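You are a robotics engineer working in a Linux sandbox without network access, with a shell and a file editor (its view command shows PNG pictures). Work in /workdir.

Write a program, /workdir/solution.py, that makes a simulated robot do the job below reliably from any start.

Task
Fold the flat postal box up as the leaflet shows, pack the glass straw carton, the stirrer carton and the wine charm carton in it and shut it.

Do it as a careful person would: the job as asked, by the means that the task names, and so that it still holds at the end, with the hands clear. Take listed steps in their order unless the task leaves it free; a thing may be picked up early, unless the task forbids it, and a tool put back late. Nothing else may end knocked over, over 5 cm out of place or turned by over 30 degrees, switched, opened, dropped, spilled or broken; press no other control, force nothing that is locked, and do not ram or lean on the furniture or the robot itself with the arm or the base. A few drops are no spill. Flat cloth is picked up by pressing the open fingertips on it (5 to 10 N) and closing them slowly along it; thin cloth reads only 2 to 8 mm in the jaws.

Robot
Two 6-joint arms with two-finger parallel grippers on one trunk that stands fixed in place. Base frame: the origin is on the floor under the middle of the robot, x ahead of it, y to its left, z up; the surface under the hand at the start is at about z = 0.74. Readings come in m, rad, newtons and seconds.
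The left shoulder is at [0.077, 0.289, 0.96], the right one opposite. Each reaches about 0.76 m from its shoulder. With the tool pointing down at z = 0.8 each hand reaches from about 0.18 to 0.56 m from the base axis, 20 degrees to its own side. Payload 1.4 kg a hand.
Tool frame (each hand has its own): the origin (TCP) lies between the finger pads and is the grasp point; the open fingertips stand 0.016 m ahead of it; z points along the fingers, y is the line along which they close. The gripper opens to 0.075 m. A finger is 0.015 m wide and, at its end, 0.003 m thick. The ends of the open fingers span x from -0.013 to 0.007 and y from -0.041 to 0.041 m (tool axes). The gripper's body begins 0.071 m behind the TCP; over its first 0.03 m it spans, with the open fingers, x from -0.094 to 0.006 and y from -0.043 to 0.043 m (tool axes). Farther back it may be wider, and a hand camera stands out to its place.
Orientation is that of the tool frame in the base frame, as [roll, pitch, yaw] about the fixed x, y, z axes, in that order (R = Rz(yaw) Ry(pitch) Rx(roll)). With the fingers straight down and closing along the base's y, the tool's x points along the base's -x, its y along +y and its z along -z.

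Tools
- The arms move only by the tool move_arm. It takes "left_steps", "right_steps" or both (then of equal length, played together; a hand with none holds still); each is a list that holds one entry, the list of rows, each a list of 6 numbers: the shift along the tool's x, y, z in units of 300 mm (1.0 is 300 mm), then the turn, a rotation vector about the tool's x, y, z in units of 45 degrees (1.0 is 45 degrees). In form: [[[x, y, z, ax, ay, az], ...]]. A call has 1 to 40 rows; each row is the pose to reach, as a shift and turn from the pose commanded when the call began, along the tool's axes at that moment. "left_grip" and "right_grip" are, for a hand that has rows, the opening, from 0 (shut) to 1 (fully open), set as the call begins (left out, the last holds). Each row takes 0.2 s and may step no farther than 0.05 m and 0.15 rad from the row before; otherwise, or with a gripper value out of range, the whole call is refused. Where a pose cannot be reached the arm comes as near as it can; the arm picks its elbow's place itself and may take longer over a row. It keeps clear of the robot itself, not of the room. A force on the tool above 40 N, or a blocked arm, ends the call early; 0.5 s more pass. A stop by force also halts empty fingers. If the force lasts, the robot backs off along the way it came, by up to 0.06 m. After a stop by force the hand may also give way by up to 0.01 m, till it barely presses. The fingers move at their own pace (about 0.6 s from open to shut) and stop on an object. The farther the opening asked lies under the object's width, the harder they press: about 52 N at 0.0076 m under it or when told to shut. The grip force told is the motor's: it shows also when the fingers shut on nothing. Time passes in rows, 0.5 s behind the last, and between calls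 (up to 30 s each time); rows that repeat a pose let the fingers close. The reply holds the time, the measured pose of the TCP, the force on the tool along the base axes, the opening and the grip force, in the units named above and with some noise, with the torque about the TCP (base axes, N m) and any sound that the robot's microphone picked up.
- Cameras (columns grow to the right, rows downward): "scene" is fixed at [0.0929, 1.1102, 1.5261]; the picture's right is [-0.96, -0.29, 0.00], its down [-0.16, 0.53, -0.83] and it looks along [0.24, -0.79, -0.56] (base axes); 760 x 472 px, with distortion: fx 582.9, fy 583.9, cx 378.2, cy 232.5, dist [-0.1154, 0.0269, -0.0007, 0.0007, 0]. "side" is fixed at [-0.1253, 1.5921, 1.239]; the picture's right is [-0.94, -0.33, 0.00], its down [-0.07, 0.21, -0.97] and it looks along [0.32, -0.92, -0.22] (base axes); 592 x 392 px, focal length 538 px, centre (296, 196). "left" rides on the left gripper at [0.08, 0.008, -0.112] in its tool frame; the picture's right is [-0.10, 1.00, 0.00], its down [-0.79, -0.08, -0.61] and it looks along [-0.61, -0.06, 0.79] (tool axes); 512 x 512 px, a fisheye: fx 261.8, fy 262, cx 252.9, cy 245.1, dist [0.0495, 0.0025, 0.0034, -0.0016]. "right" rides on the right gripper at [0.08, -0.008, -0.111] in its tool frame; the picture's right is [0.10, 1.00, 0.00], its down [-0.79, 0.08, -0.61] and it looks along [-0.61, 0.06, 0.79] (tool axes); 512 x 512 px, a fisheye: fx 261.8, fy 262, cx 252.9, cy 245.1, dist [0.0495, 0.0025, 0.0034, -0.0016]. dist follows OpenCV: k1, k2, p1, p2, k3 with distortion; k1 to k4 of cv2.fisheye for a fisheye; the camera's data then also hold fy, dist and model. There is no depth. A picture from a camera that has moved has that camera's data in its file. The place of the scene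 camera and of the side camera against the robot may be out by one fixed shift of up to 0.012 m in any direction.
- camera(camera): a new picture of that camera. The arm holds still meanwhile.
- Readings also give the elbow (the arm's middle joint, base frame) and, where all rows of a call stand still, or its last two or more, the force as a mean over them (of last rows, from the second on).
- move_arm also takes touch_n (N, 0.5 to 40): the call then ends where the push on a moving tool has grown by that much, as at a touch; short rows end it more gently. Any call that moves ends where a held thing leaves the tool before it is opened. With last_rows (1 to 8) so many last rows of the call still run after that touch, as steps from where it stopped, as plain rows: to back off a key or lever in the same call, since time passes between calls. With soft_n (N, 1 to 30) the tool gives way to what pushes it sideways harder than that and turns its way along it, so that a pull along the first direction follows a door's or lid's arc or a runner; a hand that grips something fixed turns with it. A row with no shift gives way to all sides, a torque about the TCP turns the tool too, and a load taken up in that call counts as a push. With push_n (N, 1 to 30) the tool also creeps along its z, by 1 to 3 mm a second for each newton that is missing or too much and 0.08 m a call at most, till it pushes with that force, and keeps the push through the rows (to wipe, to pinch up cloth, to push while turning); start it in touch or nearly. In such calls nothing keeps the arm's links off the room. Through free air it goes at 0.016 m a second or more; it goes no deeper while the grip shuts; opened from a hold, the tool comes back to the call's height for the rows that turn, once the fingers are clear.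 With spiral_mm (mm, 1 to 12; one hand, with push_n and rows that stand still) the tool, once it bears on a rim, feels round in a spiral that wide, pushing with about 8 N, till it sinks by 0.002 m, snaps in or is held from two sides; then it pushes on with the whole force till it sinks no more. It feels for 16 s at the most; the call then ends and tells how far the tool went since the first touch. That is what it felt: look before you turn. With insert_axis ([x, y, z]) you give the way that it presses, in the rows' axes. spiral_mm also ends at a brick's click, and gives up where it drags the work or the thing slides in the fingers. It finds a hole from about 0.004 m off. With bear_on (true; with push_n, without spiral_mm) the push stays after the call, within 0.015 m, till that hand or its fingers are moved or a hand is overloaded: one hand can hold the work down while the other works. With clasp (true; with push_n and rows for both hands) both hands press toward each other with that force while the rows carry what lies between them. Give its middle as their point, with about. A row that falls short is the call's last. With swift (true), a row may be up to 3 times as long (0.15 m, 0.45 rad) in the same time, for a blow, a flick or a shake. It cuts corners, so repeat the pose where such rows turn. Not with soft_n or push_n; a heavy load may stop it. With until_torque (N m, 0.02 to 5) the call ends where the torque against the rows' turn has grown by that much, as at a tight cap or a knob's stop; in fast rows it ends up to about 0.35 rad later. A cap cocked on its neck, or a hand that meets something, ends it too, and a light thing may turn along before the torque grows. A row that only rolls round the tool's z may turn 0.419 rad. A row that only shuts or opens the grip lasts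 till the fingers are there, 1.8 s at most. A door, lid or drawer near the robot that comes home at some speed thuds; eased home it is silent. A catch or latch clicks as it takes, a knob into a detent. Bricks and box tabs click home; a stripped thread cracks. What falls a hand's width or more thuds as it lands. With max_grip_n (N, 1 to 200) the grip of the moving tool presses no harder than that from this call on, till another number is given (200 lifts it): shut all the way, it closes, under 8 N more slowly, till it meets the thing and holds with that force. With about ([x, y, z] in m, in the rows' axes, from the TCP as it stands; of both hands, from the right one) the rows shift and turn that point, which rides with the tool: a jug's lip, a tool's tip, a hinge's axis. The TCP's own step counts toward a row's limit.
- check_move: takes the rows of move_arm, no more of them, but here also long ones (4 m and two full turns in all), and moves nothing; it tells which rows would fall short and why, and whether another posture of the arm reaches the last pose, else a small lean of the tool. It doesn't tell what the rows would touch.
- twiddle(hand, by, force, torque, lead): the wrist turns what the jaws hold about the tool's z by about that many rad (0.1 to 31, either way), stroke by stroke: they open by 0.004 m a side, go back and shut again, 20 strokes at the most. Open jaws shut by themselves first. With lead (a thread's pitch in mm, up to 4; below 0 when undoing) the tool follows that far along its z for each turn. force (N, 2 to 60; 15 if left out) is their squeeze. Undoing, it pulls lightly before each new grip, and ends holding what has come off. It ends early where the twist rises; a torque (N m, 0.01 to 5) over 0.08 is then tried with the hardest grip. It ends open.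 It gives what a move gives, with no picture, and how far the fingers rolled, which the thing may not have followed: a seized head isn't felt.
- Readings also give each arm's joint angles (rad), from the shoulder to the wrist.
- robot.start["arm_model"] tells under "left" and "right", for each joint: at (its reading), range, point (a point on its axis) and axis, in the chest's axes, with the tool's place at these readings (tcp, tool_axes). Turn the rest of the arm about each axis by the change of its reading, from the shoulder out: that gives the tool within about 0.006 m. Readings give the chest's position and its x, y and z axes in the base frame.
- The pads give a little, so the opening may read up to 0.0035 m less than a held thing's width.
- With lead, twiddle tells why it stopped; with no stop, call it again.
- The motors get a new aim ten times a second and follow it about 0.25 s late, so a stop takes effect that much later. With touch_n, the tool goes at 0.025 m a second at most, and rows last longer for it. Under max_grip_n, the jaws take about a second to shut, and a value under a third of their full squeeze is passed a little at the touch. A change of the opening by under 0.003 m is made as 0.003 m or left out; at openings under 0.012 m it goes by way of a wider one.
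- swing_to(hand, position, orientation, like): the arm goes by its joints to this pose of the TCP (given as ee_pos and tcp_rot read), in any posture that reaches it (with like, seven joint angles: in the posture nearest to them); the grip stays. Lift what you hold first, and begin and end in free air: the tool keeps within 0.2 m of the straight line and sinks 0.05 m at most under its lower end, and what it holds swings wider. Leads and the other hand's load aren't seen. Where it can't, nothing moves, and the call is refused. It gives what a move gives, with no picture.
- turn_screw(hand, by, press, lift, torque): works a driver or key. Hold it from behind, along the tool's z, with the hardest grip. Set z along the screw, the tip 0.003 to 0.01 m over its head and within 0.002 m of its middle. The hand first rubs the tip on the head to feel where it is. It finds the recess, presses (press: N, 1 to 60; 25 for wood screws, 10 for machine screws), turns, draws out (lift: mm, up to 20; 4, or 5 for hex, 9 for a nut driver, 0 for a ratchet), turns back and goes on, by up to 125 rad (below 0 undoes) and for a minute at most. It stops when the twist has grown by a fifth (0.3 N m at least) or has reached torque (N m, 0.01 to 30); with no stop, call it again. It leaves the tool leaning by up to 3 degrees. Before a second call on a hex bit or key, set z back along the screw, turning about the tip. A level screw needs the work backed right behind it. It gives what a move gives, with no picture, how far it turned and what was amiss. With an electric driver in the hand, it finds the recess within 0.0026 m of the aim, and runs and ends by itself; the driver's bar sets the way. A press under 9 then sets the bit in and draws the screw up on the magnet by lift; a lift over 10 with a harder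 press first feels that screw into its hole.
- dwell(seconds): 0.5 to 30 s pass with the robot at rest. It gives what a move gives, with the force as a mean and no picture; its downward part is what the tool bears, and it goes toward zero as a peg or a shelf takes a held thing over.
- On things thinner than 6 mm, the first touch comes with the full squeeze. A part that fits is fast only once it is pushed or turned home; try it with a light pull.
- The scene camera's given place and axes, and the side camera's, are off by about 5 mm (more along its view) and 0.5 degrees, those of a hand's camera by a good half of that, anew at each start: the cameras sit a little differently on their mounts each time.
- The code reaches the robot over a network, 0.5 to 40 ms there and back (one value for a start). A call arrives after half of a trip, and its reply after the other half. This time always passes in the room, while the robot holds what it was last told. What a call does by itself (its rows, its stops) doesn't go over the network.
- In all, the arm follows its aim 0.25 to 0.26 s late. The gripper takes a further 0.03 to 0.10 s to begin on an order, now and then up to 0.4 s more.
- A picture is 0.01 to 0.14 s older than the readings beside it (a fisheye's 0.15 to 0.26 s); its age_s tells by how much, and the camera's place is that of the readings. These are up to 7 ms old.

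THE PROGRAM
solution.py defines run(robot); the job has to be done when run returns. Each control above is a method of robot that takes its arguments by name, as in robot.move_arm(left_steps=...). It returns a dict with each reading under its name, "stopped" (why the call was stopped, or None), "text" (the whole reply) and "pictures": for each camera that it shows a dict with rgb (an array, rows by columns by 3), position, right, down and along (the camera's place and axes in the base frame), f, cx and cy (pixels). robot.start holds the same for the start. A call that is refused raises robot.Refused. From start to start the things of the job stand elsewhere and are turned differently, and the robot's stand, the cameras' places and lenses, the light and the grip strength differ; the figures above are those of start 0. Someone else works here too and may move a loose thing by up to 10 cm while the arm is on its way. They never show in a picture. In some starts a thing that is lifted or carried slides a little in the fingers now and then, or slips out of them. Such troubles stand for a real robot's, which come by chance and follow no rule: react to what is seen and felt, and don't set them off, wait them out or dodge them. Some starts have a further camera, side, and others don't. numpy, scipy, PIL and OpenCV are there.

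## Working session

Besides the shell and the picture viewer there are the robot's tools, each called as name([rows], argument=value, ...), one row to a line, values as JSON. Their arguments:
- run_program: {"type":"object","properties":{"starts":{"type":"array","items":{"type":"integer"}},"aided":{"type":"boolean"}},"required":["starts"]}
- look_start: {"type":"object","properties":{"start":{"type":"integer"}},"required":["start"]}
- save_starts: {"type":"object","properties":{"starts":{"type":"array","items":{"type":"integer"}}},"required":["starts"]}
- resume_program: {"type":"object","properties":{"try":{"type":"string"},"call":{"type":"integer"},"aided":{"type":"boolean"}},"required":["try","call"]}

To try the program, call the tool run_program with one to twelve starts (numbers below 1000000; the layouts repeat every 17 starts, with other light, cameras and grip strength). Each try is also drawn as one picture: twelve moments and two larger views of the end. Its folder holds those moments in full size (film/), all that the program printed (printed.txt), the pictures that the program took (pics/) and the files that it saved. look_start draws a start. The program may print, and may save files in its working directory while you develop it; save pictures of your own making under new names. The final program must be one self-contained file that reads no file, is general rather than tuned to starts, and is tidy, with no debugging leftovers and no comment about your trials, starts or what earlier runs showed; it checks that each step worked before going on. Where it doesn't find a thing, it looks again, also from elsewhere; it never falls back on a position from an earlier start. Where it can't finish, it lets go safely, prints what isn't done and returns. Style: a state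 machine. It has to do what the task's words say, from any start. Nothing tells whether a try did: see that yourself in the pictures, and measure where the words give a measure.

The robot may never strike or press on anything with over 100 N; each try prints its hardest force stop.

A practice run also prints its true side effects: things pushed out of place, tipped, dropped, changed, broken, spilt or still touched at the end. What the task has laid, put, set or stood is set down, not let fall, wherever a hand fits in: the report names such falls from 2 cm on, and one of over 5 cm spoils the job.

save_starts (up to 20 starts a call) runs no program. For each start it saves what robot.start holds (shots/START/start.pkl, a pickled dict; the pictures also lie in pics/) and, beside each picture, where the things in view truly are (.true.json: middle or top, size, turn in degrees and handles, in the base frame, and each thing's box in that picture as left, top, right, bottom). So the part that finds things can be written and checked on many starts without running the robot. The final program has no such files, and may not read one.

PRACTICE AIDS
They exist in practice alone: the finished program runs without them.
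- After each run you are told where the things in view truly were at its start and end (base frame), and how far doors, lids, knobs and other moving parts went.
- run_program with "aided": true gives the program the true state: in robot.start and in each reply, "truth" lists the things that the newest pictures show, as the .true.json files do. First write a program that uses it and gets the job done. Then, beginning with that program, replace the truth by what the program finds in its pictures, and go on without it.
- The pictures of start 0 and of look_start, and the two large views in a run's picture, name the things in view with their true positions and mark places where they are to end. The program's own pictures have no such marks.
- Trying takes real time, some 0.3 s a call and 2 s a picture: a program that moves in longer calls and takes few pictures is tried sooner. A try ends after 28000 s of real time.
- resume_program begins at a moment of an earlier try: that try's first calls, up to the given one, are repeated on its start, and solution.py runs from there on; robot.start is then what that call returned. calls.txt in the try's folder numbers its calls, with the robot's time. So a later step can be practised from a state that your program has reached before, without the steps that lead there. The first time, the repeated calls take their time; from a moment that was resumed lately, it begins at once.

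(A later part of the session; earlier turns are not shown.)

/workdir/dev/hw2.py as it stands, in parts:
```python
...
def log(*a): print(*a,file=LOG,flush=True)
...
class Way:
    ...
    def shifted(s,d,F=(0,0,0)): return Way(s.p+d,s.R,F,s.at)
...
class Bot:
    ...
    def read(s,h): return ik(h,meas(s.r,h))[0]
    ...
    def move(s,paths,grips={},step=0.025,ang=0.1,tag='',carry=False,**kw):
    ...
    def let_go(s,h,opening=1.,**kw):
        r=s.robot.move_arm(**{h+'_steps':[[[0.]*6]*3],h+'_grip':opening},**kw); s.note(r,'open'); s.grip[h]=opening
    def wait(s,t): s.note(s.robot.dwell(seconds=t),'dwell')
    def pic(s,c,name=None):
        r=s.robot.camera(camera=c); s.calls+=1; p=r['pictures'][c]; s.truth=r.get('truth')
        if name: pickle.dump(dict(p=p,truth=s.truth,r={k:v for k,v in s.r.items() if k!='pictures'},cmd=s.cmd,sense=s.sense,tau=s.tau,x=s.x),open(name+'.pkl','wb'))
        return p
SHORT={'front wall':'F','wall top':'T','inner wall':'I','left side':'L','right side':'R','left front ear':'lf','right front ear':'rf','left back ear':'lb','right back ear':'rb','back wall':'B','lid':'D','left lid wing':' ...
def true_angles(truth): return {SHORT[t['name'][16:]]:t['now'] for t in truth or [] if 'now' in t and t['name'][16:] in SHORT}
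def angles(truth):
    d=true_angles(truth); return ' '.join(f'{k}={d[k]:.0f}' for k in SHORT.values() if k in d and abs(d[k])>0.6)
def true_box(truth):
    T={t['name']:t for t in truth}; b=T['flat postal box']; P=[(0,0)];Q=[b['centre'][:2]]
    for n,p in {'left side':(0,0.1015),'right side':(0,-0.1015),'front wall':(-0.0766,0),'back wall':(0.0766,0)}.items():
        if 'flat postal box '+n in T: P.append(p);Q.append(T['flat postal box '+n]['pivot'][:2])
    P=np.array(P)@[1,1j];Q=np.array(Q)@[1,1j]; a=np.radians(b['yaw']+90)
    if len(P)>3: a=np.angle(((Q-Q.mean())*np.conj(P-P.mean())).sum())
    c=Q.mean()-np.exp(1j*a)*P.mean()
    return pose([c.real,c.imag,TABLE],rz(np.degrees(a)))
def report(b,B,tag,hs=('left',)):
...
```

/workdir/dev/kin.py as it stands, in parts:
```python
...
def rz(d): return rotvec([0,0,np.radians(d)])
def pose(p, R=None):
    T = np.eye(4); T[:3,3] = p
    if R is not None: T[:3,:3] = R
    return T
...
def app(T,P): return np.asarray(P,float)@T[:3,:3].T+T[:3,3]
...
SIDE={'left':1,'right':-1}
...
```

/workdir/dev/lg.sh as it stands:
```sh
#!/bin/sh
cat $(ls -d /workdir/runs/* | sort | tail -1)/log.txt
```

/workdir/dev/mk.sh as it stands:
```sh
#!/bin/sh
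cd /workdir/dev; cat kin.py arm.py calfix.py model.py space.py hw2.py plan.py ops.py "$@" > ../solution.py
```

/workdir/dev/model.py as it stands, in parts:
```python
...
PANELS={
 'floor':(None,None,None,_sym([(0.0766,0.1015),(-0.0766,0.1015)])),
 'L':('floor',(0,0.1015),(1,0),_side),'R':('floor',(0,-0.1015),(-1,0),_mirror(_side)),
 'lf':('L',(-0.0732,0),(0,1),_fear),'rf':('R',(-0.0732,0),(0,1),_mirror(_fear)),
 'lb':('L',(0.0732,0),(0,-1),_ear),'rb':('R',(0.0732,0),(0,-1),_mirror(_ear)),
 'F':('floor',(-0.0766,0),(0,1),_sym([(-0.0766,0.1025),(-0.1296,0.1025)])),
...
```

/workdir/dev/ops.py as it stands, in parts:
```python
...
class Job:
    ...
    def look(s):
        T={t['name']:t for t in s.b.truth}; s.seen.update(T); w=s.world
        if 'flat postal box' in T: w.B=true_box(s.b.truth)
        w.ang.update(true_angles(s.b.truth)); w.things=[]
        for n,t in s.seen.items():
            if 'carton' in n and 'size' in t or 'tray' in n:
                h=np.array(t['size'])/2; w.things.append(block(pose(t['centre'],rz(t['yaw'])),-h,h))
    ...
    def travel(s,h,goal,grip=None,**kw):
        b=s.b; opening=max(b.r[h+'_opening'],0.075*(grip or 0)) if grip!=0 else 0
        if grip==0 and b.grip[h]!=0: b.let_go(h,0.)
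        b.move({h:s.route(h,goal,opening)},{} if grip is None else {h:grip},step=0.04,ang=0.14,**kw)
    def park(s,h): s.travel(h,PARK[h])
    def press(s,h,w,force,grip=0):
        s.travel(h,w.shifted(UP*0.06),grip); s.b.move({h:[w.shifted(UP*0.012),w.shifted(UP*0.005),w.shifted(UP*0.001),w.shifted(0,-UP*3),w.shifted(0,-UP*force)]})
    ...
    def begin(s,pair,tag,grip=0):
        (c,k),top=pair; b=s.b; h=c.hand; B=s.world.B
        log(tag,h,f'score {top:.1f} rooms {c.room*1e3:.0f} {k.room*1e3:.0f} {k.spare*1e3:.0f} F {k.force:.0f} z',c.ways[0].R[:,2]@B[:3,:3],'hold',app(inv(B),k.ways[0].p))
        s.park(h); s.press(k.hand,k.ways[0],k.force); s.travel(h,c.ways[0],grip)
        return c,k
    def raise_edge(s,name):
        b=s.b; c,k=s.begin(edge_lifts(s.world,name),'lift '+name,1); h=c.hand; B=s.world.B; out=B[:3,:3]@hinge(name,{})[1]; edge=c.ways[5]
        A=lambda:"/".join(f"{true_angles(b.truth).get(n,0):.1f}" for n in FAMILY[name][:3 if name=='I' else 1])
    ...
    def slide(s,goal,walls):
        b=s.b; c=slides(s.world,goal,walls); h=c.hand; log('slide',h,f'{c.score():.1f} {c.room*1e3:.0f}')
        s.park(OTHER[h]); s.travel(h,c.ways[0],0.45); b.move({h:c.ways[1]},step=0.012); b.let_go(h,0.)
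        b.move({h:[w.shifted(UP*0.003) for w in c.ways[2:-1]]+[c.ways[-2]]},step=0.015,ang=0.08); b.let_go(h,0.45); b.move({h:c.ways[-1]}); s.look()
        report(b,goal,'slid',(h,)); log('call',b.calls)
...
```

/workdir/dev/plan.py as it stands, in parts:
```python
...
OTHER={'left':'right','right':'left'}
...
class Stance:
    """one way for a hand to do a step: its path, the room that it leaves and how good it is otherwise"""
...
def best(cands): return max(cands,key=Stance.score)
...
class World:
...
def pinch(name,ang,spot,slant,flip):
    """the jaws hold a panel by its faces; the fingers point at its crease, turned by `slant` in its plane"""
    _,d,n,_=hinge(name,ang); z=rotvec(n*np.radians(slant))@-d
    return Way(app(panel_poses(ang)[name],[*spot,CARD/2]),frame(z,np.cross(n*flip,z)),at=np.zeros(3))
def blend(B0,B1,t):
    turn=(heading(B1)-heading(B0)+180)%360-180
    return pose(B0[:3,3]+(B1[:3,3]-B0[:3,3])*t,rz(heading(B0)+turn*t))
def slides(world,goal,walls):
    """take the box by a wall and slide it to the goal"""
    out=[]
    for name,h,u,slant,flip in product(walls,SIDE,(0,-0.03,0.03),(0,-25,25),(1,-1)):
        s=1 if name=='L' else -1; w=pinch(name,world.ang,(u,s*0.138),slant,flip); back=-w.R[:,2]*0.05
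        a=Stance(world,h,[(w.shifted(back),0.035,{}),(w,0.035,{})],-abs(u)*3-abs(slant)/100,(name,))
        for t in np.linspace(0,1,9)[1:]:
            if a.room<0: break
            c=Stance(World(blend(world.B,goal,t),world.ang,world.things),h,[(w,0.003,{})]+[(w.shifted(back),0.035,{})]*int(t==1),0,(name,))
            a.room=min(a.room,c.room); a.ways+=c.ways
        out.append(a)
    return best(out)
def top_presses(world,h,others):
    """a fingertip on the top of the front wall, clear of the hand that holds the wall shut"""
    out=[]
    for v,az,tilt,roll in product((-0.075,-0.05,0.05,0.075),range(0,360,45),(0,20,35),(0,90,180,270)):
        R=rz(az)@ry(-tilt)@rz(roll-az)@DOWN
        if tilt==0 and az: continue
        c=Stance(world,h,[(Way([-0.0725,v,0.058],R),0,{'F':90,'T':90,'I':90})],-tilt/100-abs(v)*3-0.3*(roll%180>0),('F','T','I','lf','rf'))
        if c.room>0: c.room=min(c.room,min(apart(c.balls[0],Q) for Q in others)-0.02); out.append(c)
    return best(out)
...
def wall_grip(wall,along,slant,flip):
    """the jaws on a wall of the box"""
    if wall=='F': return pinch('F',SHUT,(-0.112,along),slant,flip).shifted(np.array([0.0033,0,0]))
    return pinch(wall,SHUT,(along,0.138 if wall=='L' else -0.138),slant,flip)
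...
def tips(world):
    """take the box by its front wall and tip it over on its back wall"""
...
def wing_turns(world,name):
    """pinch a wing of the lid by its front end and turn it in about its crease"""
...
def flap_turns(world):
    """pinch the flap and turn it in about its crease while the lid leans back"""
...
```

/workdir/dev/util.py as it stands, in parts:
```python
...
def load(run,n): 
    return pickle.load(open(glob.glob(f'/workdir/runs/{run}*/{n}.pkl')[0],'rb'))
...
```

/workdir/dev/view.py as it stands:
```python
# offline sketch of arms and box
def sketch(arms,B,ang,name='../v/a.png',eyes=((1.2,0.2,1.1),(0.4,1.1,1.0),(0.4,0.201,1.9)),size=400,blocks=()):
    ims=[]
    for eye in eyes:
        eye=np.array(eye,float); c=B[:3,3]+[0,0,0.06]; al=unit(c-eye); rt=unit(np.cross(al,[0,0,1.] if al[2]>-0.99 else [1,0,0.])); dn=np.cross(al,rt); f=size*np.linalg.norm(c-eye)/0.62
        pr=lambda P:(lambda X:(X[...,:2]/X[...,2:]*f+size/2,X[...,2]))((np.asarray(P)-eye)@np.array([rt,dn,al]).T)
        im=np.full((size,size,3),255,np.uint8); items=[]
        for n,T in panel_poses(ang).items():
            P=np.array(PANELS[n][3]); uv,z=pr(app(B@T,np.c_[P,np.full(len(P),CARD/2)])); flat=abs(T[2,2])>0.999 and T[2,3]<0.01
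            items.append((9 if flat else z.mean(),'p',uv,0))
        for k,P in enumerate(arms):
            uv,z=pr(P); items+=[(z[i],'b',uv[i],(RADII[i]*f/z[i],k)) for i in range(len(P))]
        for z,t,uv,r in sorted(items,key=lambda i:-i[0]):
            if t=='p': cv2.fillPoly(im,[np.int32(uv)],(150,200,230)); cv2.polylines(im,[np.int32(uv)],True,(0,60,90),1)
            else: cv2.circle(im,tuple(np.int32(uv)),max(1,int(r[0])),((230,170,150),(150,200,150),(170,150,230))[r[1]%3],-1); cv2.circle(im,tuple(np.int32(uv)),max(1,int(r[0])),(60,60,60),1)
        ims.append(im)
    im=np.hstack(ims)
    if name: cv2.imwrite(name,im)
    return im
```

```bash
cd /workdir/dev; cat util.py | head -30; cat > t5.py <<'EOF'
from off import *
import json
im=np.full((3*330,6*260,3),255,np.uint8)
for s in range(17):
    T={}
    for f in glob.glob(f'/workdir/shots/{s}/**/*.true.json',recursive=True):
        for t in json.load(open(f))['things']: T[t['name']]=t
    o=np.array([s%6*260,s//6*330]); px=lambda P:np.int32(o+np.c_[(0.62-np.array(P)[:,1])*250,(0.85-np.array(P)[:,0])*250+60])
    B=true_box(list(T.values()))
    for n in PANELS:
        P=np.array(PANELS[n][3]); cv2.fillPoly(im,[px(app(B,np.c_[P,np.zeros(len(P))]))],(150,200,230) if n!='floor' else (90,140,200))
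    for n,t in T.items():
        if 'carton' in n and 'size' in t or 'tray' in n:
            h=np.array(t['size'])/2; cv2.polylines(im,[px(app(pose(t['centre'],rz(t['yaw'])),[[a*h[0],b*h[1],0] for a,b in ((1,1),(1,-1),(-1,-1),(-1,1))]))],True,(0,0,0))
    for y in (-0.3,0.3): cv2.circle(im,tuple(px([[0.06,y]])[0]),4,(0,0,255),-1)
    for x in (0.2,0.4,0.6): cv2.line(im,*map(tuple,px([[x,0.6],[x,-0.4]])),(220,220,220))
    for y in (0,0.2,0.4): cv2.line(im,*map(tuple,px([[0.1,y],[0.8,y]])),(220,220,220))
    cv2.putText(im,str(s),tuple(o+[10,70]),0,0.7,(0,0,0),2)
cv2.imwrite('../v/a.png',im[50:].reshape(-1,6*260,3)[[i for i in range(940) if (i%330)<240]])
EOF
python3 t5.py
```

```text
import pickle,json,glob
import numpy as np,cv2
from kin import *
from cam import *
exec(open('/workdir/dev/model.py').read())
np.set_printoptions(precision=3,suppress=True,linewidth=170)
def start(s):
    d=pickle.load(open(f'/workdir/shots/{s}/start.pkl','rb')); T={}
    for f in glob.glob(f'/workdir/shots/{s}/pics/*.true.json'):
        for t in json.load(open(f))['things']: T[t['name']]=t
    return d,T
def box_of(T):
    b=T['flat postal box']; P=[];Q=[]
    ref={'left side':(0,0.1015),'right side':(0,-0.1015),'front wall':(-0.0766,0),'back wall':(0.0766,0),'wall top':(-0.1296,0),'lid':(0.1297,0),'left front ear':(-0.0732,0.1288),'right front ear':(-0.0732,-0.1288),'left back ear':(0.0732,0.1288),'right back ear':(0.0732,-0.1288),'inner wall':(-0.1363,0)}
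    for n,p in ref.items():
        t=T.get('flat postal box '+n)
        if t and abs(t['pivot'][2]-0.7415)<0.0012: P.append(p);Q.append(t['pivot'][:2])
    P.append((0,0));Q.append(b['centre'][:2]); P=np.array(P)@[1,1j];Q=np.array(Q)@[1,1j]
    r=((Q-Q.mean())*np.conj(P-P.mean())).sum(); a=np.angle(r) if len(P)>2 else np.radians(b['yaw']+90); c=Q.mean()-np.exp(1j*a)*P.mean()
    return pose([c.real,c.imag,0.74],rz(np.degrees(a)))
exec(open('/workdir/dev/fit.py').read())
def load(run,n): 
    return pickle.load(open(glob.glob(f'/workdir/runs/{run}*/{n}.pkl')[0],'rb'))
def draw(cam,B,ang={},im=None,col=(0,255,0)):
    im=cam.rgb[...,::-1].copy() if im is None else im
    for n,T in panel_poses(ang).items():
        P=np.array(PANELS[n][3]); P=np.concatenate([np.linspace(a,b,6) for a,b in zip(P,np.roll(P,-1,0))])
        uv=cam.project(app(B@T,np.c_[P,np.full(len(P),CARD/2)])); cv2.polylines(im,[np.int32(np.clip(uv,-2000,2000)*16)],True,col,1,cv2.LINE_AA,4)
    return im
```

View /workdir/v/a.png

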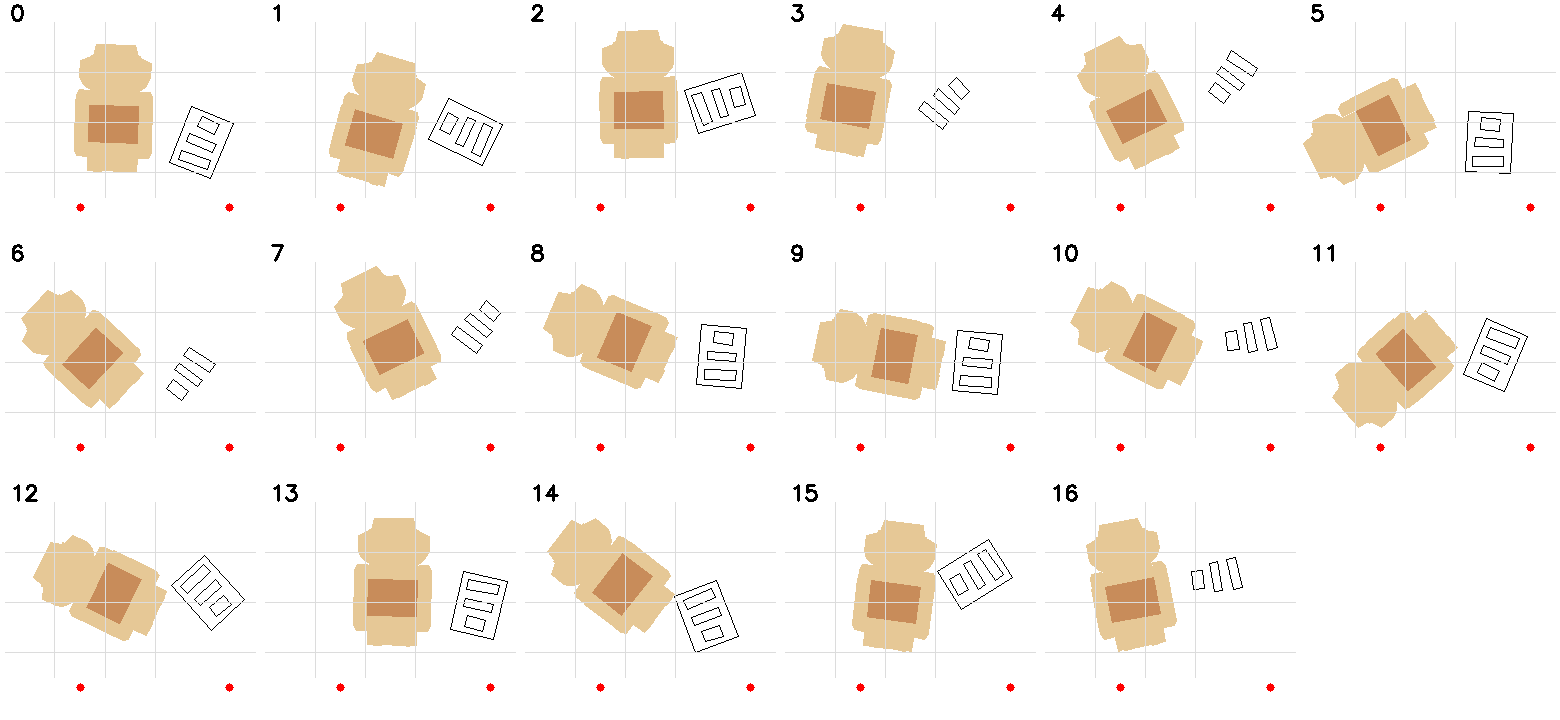

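```bash
cd /workdir/dev; python3 - <<'EOF'
s=open('plan.py').read()
old=s[s.index('def slides('):s.index('def top_presses')]
new='''def slides(world,goal,walls):
    """take the box by a wall and slide it to the goal"""
    out=[]
    for name,h,u,slant,flip in product(walls,SIDE,(0,-0.03,0.03),(0,-25,25),(1,-1)):
        w=wall_grip(name,u,slant,flip) if name=='F' else pinch(name,world.ang,(u,0.138 if name=='L' else -0.138),slant,flip)
        back=-w.R[:,2]*0.05; touch=('F','T','I','lf','rf') if name=='F' else (name,)
        a=Stance(world,h,[(w.shifted(back),0.035,{}),(w,0.035,{})],-abs(u)*3-abs(slant)/100,touch)
        for t in np.linspace(0,1,9)[1:]:
            if a.room<0: break
            c=Stance(World(blend(world.B,goal,t),world.ang,world.things),h,[(w,0.003,{})]+[(w.shifted(back),0.035,{})]*int(t==1),0,touch)
            a.room=min(a.room,c.room); a.ways+=c.ways
        out.append(a)
    return best(out)
'''
open('plan.py','w').write(s.replace(old,new))
s=open('ops.py').read()
s=s.replace("s.park(h); s.press(k.hand,k.ways[0],k.force); s.travel(h,c.ways[0],grip)","""s.park(h)
        if k.force: s.press(k.hand,k.ways[0],k.force)
        else: s.take(k)
        s.travel(h,c.ways[0],grip)""")
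s+='''    def take(s,c):
        s.travel(c.hand,c.ways[0],0.55); s.b.move({c.hand:c.ways[1]},step=0.012); s.b.let_go(c.hand,0.)
    def leave(s,c):
        s.b.let_go(c.hand,0.55); s.b.move({c.hand:c.ways[0]})
    def tip(s):
        b=s.b; c=tips(s.world); h=c.hand; B=s.world.B; log('tip',h,c.top,c.room); s.park(OTHER[h]); s.take(c)
        for w in c.ways[2:]: b.move({h:w.shifted(0,-UP*3)},step=0.015); report(b,B,' ',(h,))
        b.wait(6); b.move({h:c.ways[-2:0:-1]},step=0.015); s.leave(c); s.look(); report(b,B,'->',(h,)); log('call',b.calls)
    def turn_wing(s,name):
        b=s.b; c,k=s.begin(wing_turns(s.world,name),name,0.6); h=c.hand; B=s.world.B; o=''
        b.move({h:c.ways[1]},step=0.012); b.let_go(h,0.)
        for w in c.ways[2:10]:
            b.move({h:w}); A=true_angles(b.truth); o+=' '+'/'.join(f'{A.get(n,0):.0f}' for n in (name,'B','D','P'))
        log(o); b.wait(8); report(b,B,'held',SIDE)
        b.move({h:c.ways[10]}); b.let_go(h,0.35); b.move({h:c.ways[11]},step=0.015); s.leave(k); s.look(); log('->',angles(b.truth),'call',b.calls)
    def turn_flap(s):
        b=s.b; c,k=s.begin(flap_turns(s.world),'P',0.55); h=c.hand; B=s.world.B; o=''
        b.move({h:c.ways[1]},step=0.012); b.let_go(h,0.)
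        for w in c.ways[2:10]:
            b.move({h:w}); A=true_angles(b.truth); o+=' '+'/'.join(f'{A.get(n,0):.0f}' for n in ('B','D','P'))
        log(o); b.wait(8); report(b,B,'held',SIDE); log('call',b.calls); return c,k
'''
open('ops.py','w').write(s)
s=open('hw2.py').read()
s=s.replace("return ' '.join(f'{k}={d[k]:.0f}' for k in SHORT.values() if k in d and abs(d[k])>0.6)","return ' '.join(f'{k}={d[k]:.0f}' for k in globals().get('SHOW',SHORT.values()) if k in d and abs(d[k])>0.6)")
open('hw2.py','w').write(s)
EOF
cat > e1.py <<'EOF'
START='0'; RESUME=(41,271); SHOW=('lb','rb','B','D','lw','rw','P')
def experiment(b):
    j=Job(b); j.look(); w=j.world; w.ang['rf']=90
    j.tip()
    j.slide(pose([0.38,0.13,TABLE],rz(85)),'FLR')
    for k in range(3):
        if w.ang.get('lw',0)<85: j.turn_wing('lw')
    j.slide(pose([0.42,0.15,TABLE],rz(135)),'FLR')
    for k in range(3):
        if w.ang.get('rw',0)<85: j.turn_wing('rw')
    j.turn_flap(); b.pic('scene','a')
EOF
./mk.sh e1.py
```

```text
(no output)
```

resume_program(try="041_start0", call=271, aided=true)

```text
start 0: the program ran to its end; ended at 574 s after 20 calls; force stops 0; side effects: postal box front is still touched; postal box inner is still touched; picture: runs/042_start0/film.png
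truly, at the start (base frame, m): flat postal box middle [0.393, 0.166, 0.741], turned -92.0 degrees; glass straw carton middle [0.25, -0.158, 0.753], turned 71.0 degrees; flat postal box inside top [0.395, 0.166, 0.743], turned -92.0 degrees; stirrer carton middle [0.319, -0.185, 0.753], turned 68.0 degrees; wine charm carton middle [0.387, -0.213, 0.754], turned 65.0 degrees; white order tray middle [0.319, -0.185, 0.746], turned 68.0 degrees; flat postal box front wall middle [0.29, 0.169, 0.741], turned to -0.0 degrees (shut 90.0, open 0.0); flat postal box wall top middle [0.26, 0.17, 0.741], turned to -0.0 degrees (shut 90.0, open 0.0); flat postal box right front ear middle [0.287, 0.041, 0.741], turned to -0.0 degrees (shut 90.0, open 0.0); flat postal box inner wall middle [0.231, 0.171, 0.741], turned to 0.0 degrees (shut 90.0, open 0.0); flat postal box right side middle [0.39, 0.038, 0.741], turned to 0.0 degrees (shut 90.0, open 0.0); flat postal box left front ear middle [0.295, 0.297, 0.741], turned to -0.0 degrees (shut 90.0, open 0.0); flat postal box back wall middle [0.497, 0.162, 0.741], turned to -0.0 degrees (shut 90.0, open 0.0); flat postal box left side middle [0.397, 0.294, 0.741], turned to 0.0 degrees (shut 90.0, open 0.0); flat postal box right back ear middle [0.492, 0.035, 0.741], turned to 0.0 degrees (shut 90.0, open 0.0); flat postal box left back ear middle [0.5, 0.29, 0.741], turned to 0.0 degrees (shut 90.0, open 0.0)
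truly, at the end (base frame, m): flat postal box middle [0.378, 0.113, 0.764], turned -5.0 degrees; glass straw carton middle [0.25, -0.158, 0.753], turned 71.0 degrees; flat postal box inside top [0.378, 0.115, 0.765], turned -5.0 degrees; stirrer carton middle [0.319, -0.185, 0.753], turned 68.0 degrees; wine charm carton middle [0.387, -0.213, 0.754], turned 65.0 degrees; flat postal box inner wall middle [0.374, 0.069, 0.816], turned to 86.7 degrees (shut 90.0, open 0.0); flat postal box front wall middle [0.372, 0.046, 0.812], turned to 86.6 degrees (shut 90.0, open 0.0); flat postal box wall top middle [0.373, 0.055, 0.839], turned to 56.0 degrees (shut 90.0, open 0.0); flat postal box left front ear middle [0.3, 0.057, 0.811], turned to 89.3 degrees (shut 90.0, open 0.0); flat postal box left side middle [0.277, 0.13, 0.789], turned to 88.2 degrees (shut 90.0, open 0.0); flat postal box right side middle [0.481, 0.112, 0.789], turned to 88.2 degrees (shut 90.0, open 0.0); flat postal box left back ear middle [0.312, 0.202, 0.767], turned to 80.1 degrees (shut 90.0, open 0.0); flat postal box right back ear middle [0.459, 0.189, 0.767], turned to 80.0 degrees (shut 90.0, open 0.0); flat postal box back wall middle [0.387, 0.212, 0.745], turned to 23.9 degrees (shut 90.0, open 0.0); white order tray middle [0.319, -0.185, 0.746], turned 68.0 degrees; flat postal box lid middle [0.395, 0.305, 0.773], turned to 13.7 degrees (shut 90.0, open 0.0)
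truly, parts that move: flat postal box front wall turns from 90 (shut) to 0 (open) degrees: -0 at the start, -0 to 90.5 on the way, 86.6 at the end; flat postal box wall top turns from 90 (shut) to 0 (open) degrees: -0 at the start, -0 to 80.8 on the way, 56 at the end; flat postal box right front ear turns from 90 (shut) to 0 (open) degrees: -0 at the start, -0 to -0 on the way, -0 at the end; flat postal box inner wall turns from 90 (shut) to 0 (open) degrees: 0 at the start, 0 to 123.2 on the way, 86.7 at the end; flat postal box right side turns from 90 (shut) to 0 (open) degrees: 0 at the start, 0 to 88.9 on the way, 88.2 at the end; flat postal box left front ear turns from 90 (shut) to 0 (open) degrees: -0 at the start, -0 to 90.7 on the way, 89.3 at the end; flat postal box back wall turns from 90 (shut) to 0 (open) degrees: -0 at the start, -0.9 to 65.9 on the way, 23.9 at the end; flat postal box left side turns from 90 (shut) to 0 (open) degrees: 0 at the start, 0 to 88.9 on the way, 88.2 at the end
```

```bash
/workdir/dev/lg.sh
```

```text
tip left 75 0.026302885141492253
  t=546 | l (-52 3 64) e(7 3 -11) F(1 4 6) g9 | box 14 1 20 0 12 lb=79 rb=76 B=8 D=3
  t=547 | l (-29 1 99) e(7 1 -8) F(1 4 6) g9 | box 25 0 41 1 24 lb=79 rb=77 B=15 D=9
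  t=548 | l (1 -2 132) e(5 -2 -1) F(1 2 3) g9 | box 39 -3 65 2 37 lb=79 rb=77 B=18 D=19
  t=549 | l (38 -2 163) e(5 -2 13) F(-2 -5 -3) g10 | box 58 -3 89 2 52 lb=80 rb=79 B=21 D=31
  t=551 | l (80 -2 183) e(8 -2 27) F(-4 -11 -10) g10 | box 80 -4 108 2 67 lb=81 rb=80 B=25 D=42
-> t=563 | l (-73 17 79) e(0 -0 -5) F(0 2 4) g42 | box -0 2 1 0 0 lb=81 rb=81 B=26 D=14
call 284
slide left 1.0 27
slid t=574 | l (-71 2 79) e(2 2 -8) F(0 -0 3) g34 | box -17 1 24 0 17 lb=80 rb=80 B=24 D=14
call 291
Traceback (most recent call last):
  File "solution.py", line 270, in run
    try: experiment(b)
         ~~~~~~~~~~^^^
  File "solution.py", line 684, in experiment
    if w.ang.get('lw',0)<85: j.turn_wing('lw')
                             ~~~~~~~~~~~^^^^^^
  File "solution.py", line 666, in turn_wing
    b=s.b; c,k=s.begin(wing_turns(s.world,name),name,0.6); h=c.hand; B=s.world.B; o=''
               ~~~~~~~^^^^^^^^^^^^^^^^^^^^^^^^^^^^^^^^^^^
  File "solution.py", line 587, in begin
    (c,k),top=pair; b=s.b; h=c.hand; B=s.world.B
    ^^^^^
TypeError: cannot unpack non-iterable NoneType object

calls 291
```

```bash
cd /workdir/dev; ls -la; wc -l *.py; cat mk.sh lg.sh
```

```text
total 444
drwxr-xr-x 2 agent agent   4096 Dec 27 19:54 .
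drwxr-xr-x 8 agent agent   4096 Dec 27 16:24 ..
-rw-r--r-- 1 agent agent   1382 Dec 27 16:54 arm.py
-rw-r--r-- 1 agent agent 284700 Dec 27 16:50 cal1.pkl
-rw-r--r-- 1 agent agent   1301 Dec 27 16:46 cal1.py
-rw-r--r-- 1 agent agent   1095 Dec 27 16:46 cal2.py
-rw-r--r-- 1 agent agent   2531 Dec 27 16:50 cal3.py
-rw-r--r-- 1 agent agent   2999 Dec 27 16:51 cal4.py
-rw-r--r-- 1 agent agent    746 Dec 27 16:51 cal5.py
-rw-r--r-- 1 agent agent   2270 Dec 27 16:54 cal6.py
-rw-r--r-- 1 agent agent   1140 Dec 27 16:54 calfix.py
-rw-r--r-- 1 agent agent   1767 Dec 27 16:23 cam.py
-rw-r--r-- 1 agent agent    435 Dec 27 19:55 e1.py
-rw-r--r-- 1 agent agent   5283 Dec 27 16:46 fit.py
-rw-r--r-- 1 agent agent   3805 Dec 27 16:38 hw.py
-rw-r--r-- 1 agent agent   8144 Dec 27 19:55 hw2.py
-rw-r--r-- 1 agent agent   3224 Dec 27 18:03 kin.py
-rwxr-xr-x 1 agent agent     64 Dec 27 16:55 lg.sh
-rwxr-xr-x 1 agent agent    117 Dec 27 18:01 mk.sh
-rw-r--r-- 1 agent agent   1921 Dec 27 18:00 model.py
-rw-r--r-- 1 agent agent   1844 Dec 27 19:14 off.py
-rw-r--r-- 1 agent agent   9253 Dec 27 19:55 ops.py
-rw-r--r-- 1 agent agent    938 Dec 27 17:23 ortho.py
-rw-r--r-- 1 agent agent  17906 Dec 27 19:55 plan.py
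-rw-r--r-- 1 agent agent    802 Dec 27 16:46 plot.py
-rw-r--r-- 1 agent agent   1001 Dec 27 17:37 show.py
-rw-r--r-- 1 agent agent   1964 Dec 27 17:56 space.py
-rw-r--r-- 1 agent agent    427 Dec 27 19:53 t1.py
-rw-r--r-- 1 agent agent    210 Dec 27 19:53 t2.py
-rw-r--r-- 1 agent agent    348 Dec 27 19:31 t3.py
-rw-r--r-- 1 agent agent    842 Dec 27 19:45 t4.py
-rw-r--r-- 1 agent agent   1220 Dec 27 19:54 t5.py
-rw-r--r-- 1 agent agent   1755 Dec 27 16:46 util.py
-rw-r--r-- 1 agent agent   1360 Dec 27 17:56 view.py
   24 arm.py
   21 cal1.py
   17 cal2.py
   42 cal3.py
   47 cal4.py
   15 cal5.py
   39 cal6.py
    1 calfix.py
   34 cam.py
   11 e1.py
   81 fit.py
   74 hw.py
  117 hw2.py
   67 kin.py
   33 model.py
   36 off.py
  137 ops.py
   16 ortho.py
  266 plan.py
   10 plot.py
   14 show.py
   32 space.py
   12 t1.py
    3 t2.py
    7 t3.py
    8 t4.py
   19 t5.py
   29 util.py
   19 view.py
 1231 total
#!/bin/sh
cd /workdir/dev; cat kin.py arm.py calfix.py model.py space.py hw2.py plan.py ops.py "$@" > ../solution.py
#!/bin/sh
cat $(ls -d /workdir/runs/* | sort | tail -1)/log.txt
```

```bash
cd /workdir/dev; cat kin.py arm.py model.py space.py
```

```text
import numpy as np
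import cv2
from itertools import product
from functools import partial, lru_cache
from scipy.spatial.transform import Rotation as Rot

def rotvec(v):
    v = np.asarray(v, float); a = np.linalg.norm(v)
    if a < 1e-12: return np.eye(3)
    k = v / a; K = np.array([[0,-k[2],k[1]],[k[2],0,-k[0]],[-k[1],k[0],0]])
    return np.eye(3) + np.sin(a)*K + (1-np.cos(a))*K@K
def logrot(R): return Rot.from_matrix(R).as_rotvec()
def rx(d): return rotvec([np.radians(d),0,0])
def ry(d): return rotvec([0,np.radians(d),0])
def rz(d): return rotvec([0,0,np.radians(d)])
def pose(p, R=None):
    T = np.eye(4); T[:3,3] = p
    if R is not None: T[:3,:3] = R
    return T
def inv(T):
    return pose(-T[:3,:3].T@T[:3,3], T[:3,:3].T)
def app(T,P): return np.asarray(P,float)@T[:3,:3].T+T[:3,3]
def unit(v):
    v = np.asarray(v, float); return v/np.linalg.norm(v)
def frame(z, x):
    z = unit(z); x = np.asarray(x,float); x = unit(x - z*(x@z))
    return np.column_stack([x, np.cross(z,x), z])
def rpy(R): return Rot.from_matrix(R).as_euler('xyz')
def from_rpy(a): return Rot.from_euler('xyz', a).as_matrix()
DOWN=frame([0,0,-1],[-1,0,0])
SIDE={'left':1,'right':-1}
LIM=np.array([[-2.58,3.01],[-1.535,2.059],[0.035,3.054],[-1.535,1.535],[0.035,3.106],[-2.059,2.059]])
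R0=np.array([[0,0,1.],[0,1,0],[-1,0,0]])
def ik(hand,T):
    """joint angles (6) as read, and margin to limits (rad); margin<0: unreachable"""
    s=SIDE[hand]; R=T[:3,:3]
    W=T[:3,3]-R@np.array([0.044,0,0.1663])-np.array([0.06,0.3*s,0.96])
    a1=np.arctan2(W[1],W[0]); c,n=np.cos(a1),np.sin(a1)
    M=np.array([[c,n,0],[-n,c,0],[0,0,1]])@R@R0.T
    phi=np.arctan2(-M[2,0],M[0,0]); a5=np.arcsin(np.clip(M[1,0],-1,1)); a6=np.arctan2(-M[1,2],M[1,1])
    if phi<-np.pi/2: phi+=2*np.pi
    r=np.hypot(W[0],W[1])-0.02-0.074*np.cos(phi); z=W[2]+0.074*np.sin(phi)
    L1,L2,g=0.264,np.hypot(0.245,0.06),np.arctan2(0.06,0.245)
    d=np.hypot(r,z); ce=(d*d-L1*L1-L2*L2)/(2*L1*L2)
    e=np.arccos(np.clip(ce,-1,1))
    q2=np.arctan2(r,z)-np.arctan2(L2*np.sin(e),L1+L2*np.cos(e)); q3=e+g
    q4=phi-q2-q3+np.pi/2
    q=np.array([-s*a1,q2,q3,q4,np.pi/2+s*a5,-s*a6])
    m=min((q-LIM[:,0]).min(),(LIM[:,1]-q).min(),(L1+L2-0.009-d)*10)
    return q,m
def links(hand,q):
    """shoulder, elbow, wrist pitch, wrist centre, tool pose"""
    s=SIDE[hand]; A=rotvec([0,0,-s*q[0]]); p0=np.array([0.06,0.3*s,0.96])+A@[0.02,0,0]
    p1=p0+A@rotvec([0,q[1],0])@[0,0,0.264]
    B=A@rotvec([0,q[1]+q[2]-np.pi/2,0]); p2=p1+B@[0.245,0,0.06]
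    C=B@rotvec([0,q[3],0]); p3=p2+C@[0.074,0,0]
    R=C@rotvec([0,0,s*(q[4]-np.pi/2)])@rotvec([-s*q[5],0,0])@R0
    return p0,p1,p2,p3,pose(p3+R@[0.044,0,0.1663],R),C
CAM_R=np.array([[0,1,0],[-0.7915,0,-0.6112],[-0.6112,0,0.7915]])
def look_pose(cam_pos, target, down):
    al=unit(np.array(target,float)-cam_pos); rt=unit(np.cross(down,al)); dn=np.cross(al,rt)
    R=np.column_stack([rt,dn,al])@CAM_R; u,_,vt=np.linalg.svd(R); R=u@vt
    return pose(np.array(cam_pos)-R@np.array([0.08,0,-0.112]),R)
def jac(hand,q):
    s=SIDE[hand]; p0,p1,p2,p3,T,C=links(hand,q); y=C[:,1]
    ax=np.array([[0,0,-s],y,y,y,s*C[:,2],-s*T[:3,2]]); pt=np.array([[0.06,0.3*s,0.96],p0,p1,p2,p3,p3])
    return np.vstack([np.cross(ax,T[:3,3]-pt).T,ax.T])
# ---- how the real arm differs from its readings
STIFF=np.array([80,80,80,40,11,10.])                 # N m per rad of command ahead of the joint
DRAG=np.array([4.5,12.5,9.,8.,8.5,6.])*1e-3          # rad by which a joint trails its command
FLEX=np.array([1.5,0.7,0.7,4.3,2.8,3.])*1e-3         # rad per N m that the readings do not show
PLAY=np.array([3.3,0.6,0.,0.2,1.1,0.4])*1e-3         # rad of backlash
ARM_MEAN=np.r_[np.zeros(6),0,0,-0.002,-0.002,-0.015,0,np.zeros(6)]
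ARM_SIGMA=np.r_[0.008,0.014,0.01,0.033,0.026,0.03,0.009,0.003,0.003,0.004,0.005,0.002,0.003,0.002,0.003,[0.005]*3]
def small(d): return pose(d[:3],rotvec(d[3:]))
def weight_torque(h,q):
    p0,p1,p2,p3,T,C=links(h,q); y=C[:,1]; s=SIDE[h]
    m=np.array([1.3,0.9,0.45,0.35,0.65]); c=np.array([(p0+p1)/2,(p1+p2)/2,(p2+p3)/2,p3+T[:3,2]*0.02,app(T,[-0.038,0,-0.09])])
    out=[0.]
    for j,(a,p) in enumerate(zip((y,y,y,s*C[:,2],-s*T[:3,2]),(p0,p1,p2,p3,p3))):
        d=m[j:]@(c[j:]-p)*9.81; out.append(a[1]*d[0]-a[0]*d[1])
    return np.array(out)
def bent(h,q,sense,tau=0.):
    return q+FLEX*(weight_torque(h,q)-tau)-PLAY*sense
def real_pose(h,x,q):
    o=np.array([0.06,0.3*SIDE[h],0.96]); R=rotvec(x[9:12])
    return pose(o+x[6:9]-R@o,R)@links(h,q+x[:6])[4]
def joints_for(h,x,T):
    o=np.array([0.06,0.3*SIDE[h],0.96]); R=rotvec(x[9:12])
    q,_=ik(h,inv(pose(o+x[6:9]-R@o,R))@T)
    return q-x[:6]
# ---- the blank: u toward the lid, v to the left, w up; hinge lines at mid thickness
CARD=0.003
def _mirror(pts): return [(u,-v) for u,v in pts][::-1]
def _sym(half): return half+_mirror(half)
_ear=[(0.0732,0.1035),(0.132,0.1035),(0.132,0.1425),(0.112,0.1535),(0.0732,0.1535)]
_fear=[(-u,v) for u,v in _ear][::-1]
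_side=[(-0.0732,0.1015),(0.0732,0.1015),(0.0732,0.1548),(-0.0732,0.1548)]
_wing=[(0.134,0.097),(0.266,0.097),(0.249,0.142),(0.187,0.142),(0.171,0.135),(0.156,0.125),(0.143,0.112)]
# name: parent, hinge point, hinge axis, outline
PANELS={
 'floor':(None,None,None,_sym([(0.0766,0.1015),(-0.0766,0.1015)])),
 'L':('floor',(0,0.1015),(1,0),_side),'R':('floor',(0,-0.1015),(-1,0),_mirror(_side)),
 'lf':('L',(-0.0732,0),(0,1),_fear),'rf':('R',(-0.0732,0),(0,1),_mirror(_fear)),
 'lb':('L',(0.0732,0),(0,-1),_ear),'rb':('R',(0.0732,0),(0,-1),_mirror(_ear)),
 'F':('floor',(-0.0766,0),(0,1),_sym([(-0.0766,0.1025),(-0.1296,0.1025)])),
 'T':('F',(-0.1296,0),(0,1),_sym([(-0.1296,0.0985),(-0.1363,0.0985)])),
 'I':('T',(-0.1363,0),(0,1),_sym([(-0.1363,0.0985),(-0.188,0.0975),(-0.188,0.074),(-0.191,0.072),(-0.191,0.042),(-0.188,0.040)])),
 'B':('floor',(0.0766,0),(0,-1),_sym([(0.1297,0.1015),(0.0766,0.1015)])),
 'D':('B',(0.1297,0),(0,-1),_sym([(0.273,0.097),(0.1297,0.097)])),
 'lw':('D',(0,0.097),(1,0),_wing),'rw':('D',(0,-0.097),(-1,0),_mirror(_wing)),
 'P':('D',(0.273,0),(0,-1),_sym([(0.318,0.078),(0.273,0.090)])),
}
def panel_poses(ang):
    """box-frame pose of each panel's flat coordinates for hinge angles in degrees"""
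    return _poses(tuple(ang.get(n,0.) for n in PANELS))
@lru_cache(2000)
def _poses(values):
    out={}; ang=dict(zip(PANELS,values))
    for n,(parent,pt,ax,_) in PANELS.items():
        if parent is None: out[n]=np.eye(4); continue
        R=rotvec(np.array([*ax,0.])*np.radians(ang.get(n,0.))); p=np.array([*pt,CARD/2])
        out[n]=out[parent]@pose(p-R@p,R)
    return out
# ---- room for the arms: each arm is a set of balls, everything else a set of blocks
def _hand_balls():
    out=[]
    for z,t,x0,n in ((0.013,0.003,-0.005,2),(0.0,0.005,-0.016,2),(-0.018,0.009,-0.031,3),(-0.038,0.016,-0.048,4),(-0.056,0.024,-0.05,3)):
        out+=[(x,s*t/2,z,t/2,s) for x in np.linspace(x0+t/2,0.007-t/2,n) for s in (1,-1)]
    out+=[(x,y,-0.085,0.019,0) for x in (-0.078,-0.044,-0.01) for y in (-0.028,0,0.028)]
    out+=[(-0.044,0,-0.12,0.033,0),(-0.044,0,-0.16,0.036,0),(0.01,0,-0.122,0.012,0),(0.04,0,-0.122,0.012,0),(0.085,0,-0.118,0.024,0)]
    return np.array(out)
HAND=_hand_balls()
FINGERS=int((HAND[:,4]!=0).sum())
RADII=np.r_[HAND[:,3],0.035,0.036,0.04,[0.036]*5,[0.045]*4]
def balls(h,q,opening):
    p0,p1,p2,p3,T,C=links(h,q); P=HAND[:,:3].copy(); P[:,1]+=HAND[:,4]*opening/2
    k=np.linspace(0.15,0.95,5)[:,None]; up=p1+0.03*unit(p1-(p0+p2)/2)
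    return np.vstack([app(T,P),p3+C[:,2]*0.05,(p2+p3)/2+C[:,2]*0.03,p2,p2+(up-p2)*k,p1+(p0-p1)*np.linspace(0,0.6,4)[:,None]])
def block(T,lo,hi):
    lo,hi=np.array(lo,float),np.array(hi,float)
    return inv(T@pose((lo+hi)/2)),(hi-lo)/2
def panel_blocks(B,ang,skip=()):
    return [block(B@T,[*np.min(PANELS[n][3],0),0],[*np.max(PANELS[n][3],0),CARD]) for n,T in panel_poses(ang).items() if n not in skip]
def gaps(P,blocks):
    """how far each ball is from the nearest block"""
    if not blocks: return np.ones(len(P))
    I=np.array([b[0] for b in blocks]); half=np.array([b[1] for b in blocks])
    d=np.abs(P@I[:,:3,:3].transpose(0,2,1)+I[:,None,:3,3])-half[:,None]
    return (np.linalg.norm(np.maximum(d,0),axis=2)+np.minimum(d.max(2),0)).min(0)-RADII[:len(P)]
def apart(P,Q):
    return (np.linalg.norm(P[:,None]-Q,axis=2)-RADII[:,None]-RADII).min()
SLAB=[block(np.eye(4),[-0.2,-0.5,0.83],[0.15,0.5,0.895])]
def lean(azimuth,tilt,roll=0):
    """fingers down, then pointing by `tilt` toward `azimuth`; `roll` turns the jaws"""
    return rz(azimuth)@ry(-tilt)@rz(roll)@DOWN
```

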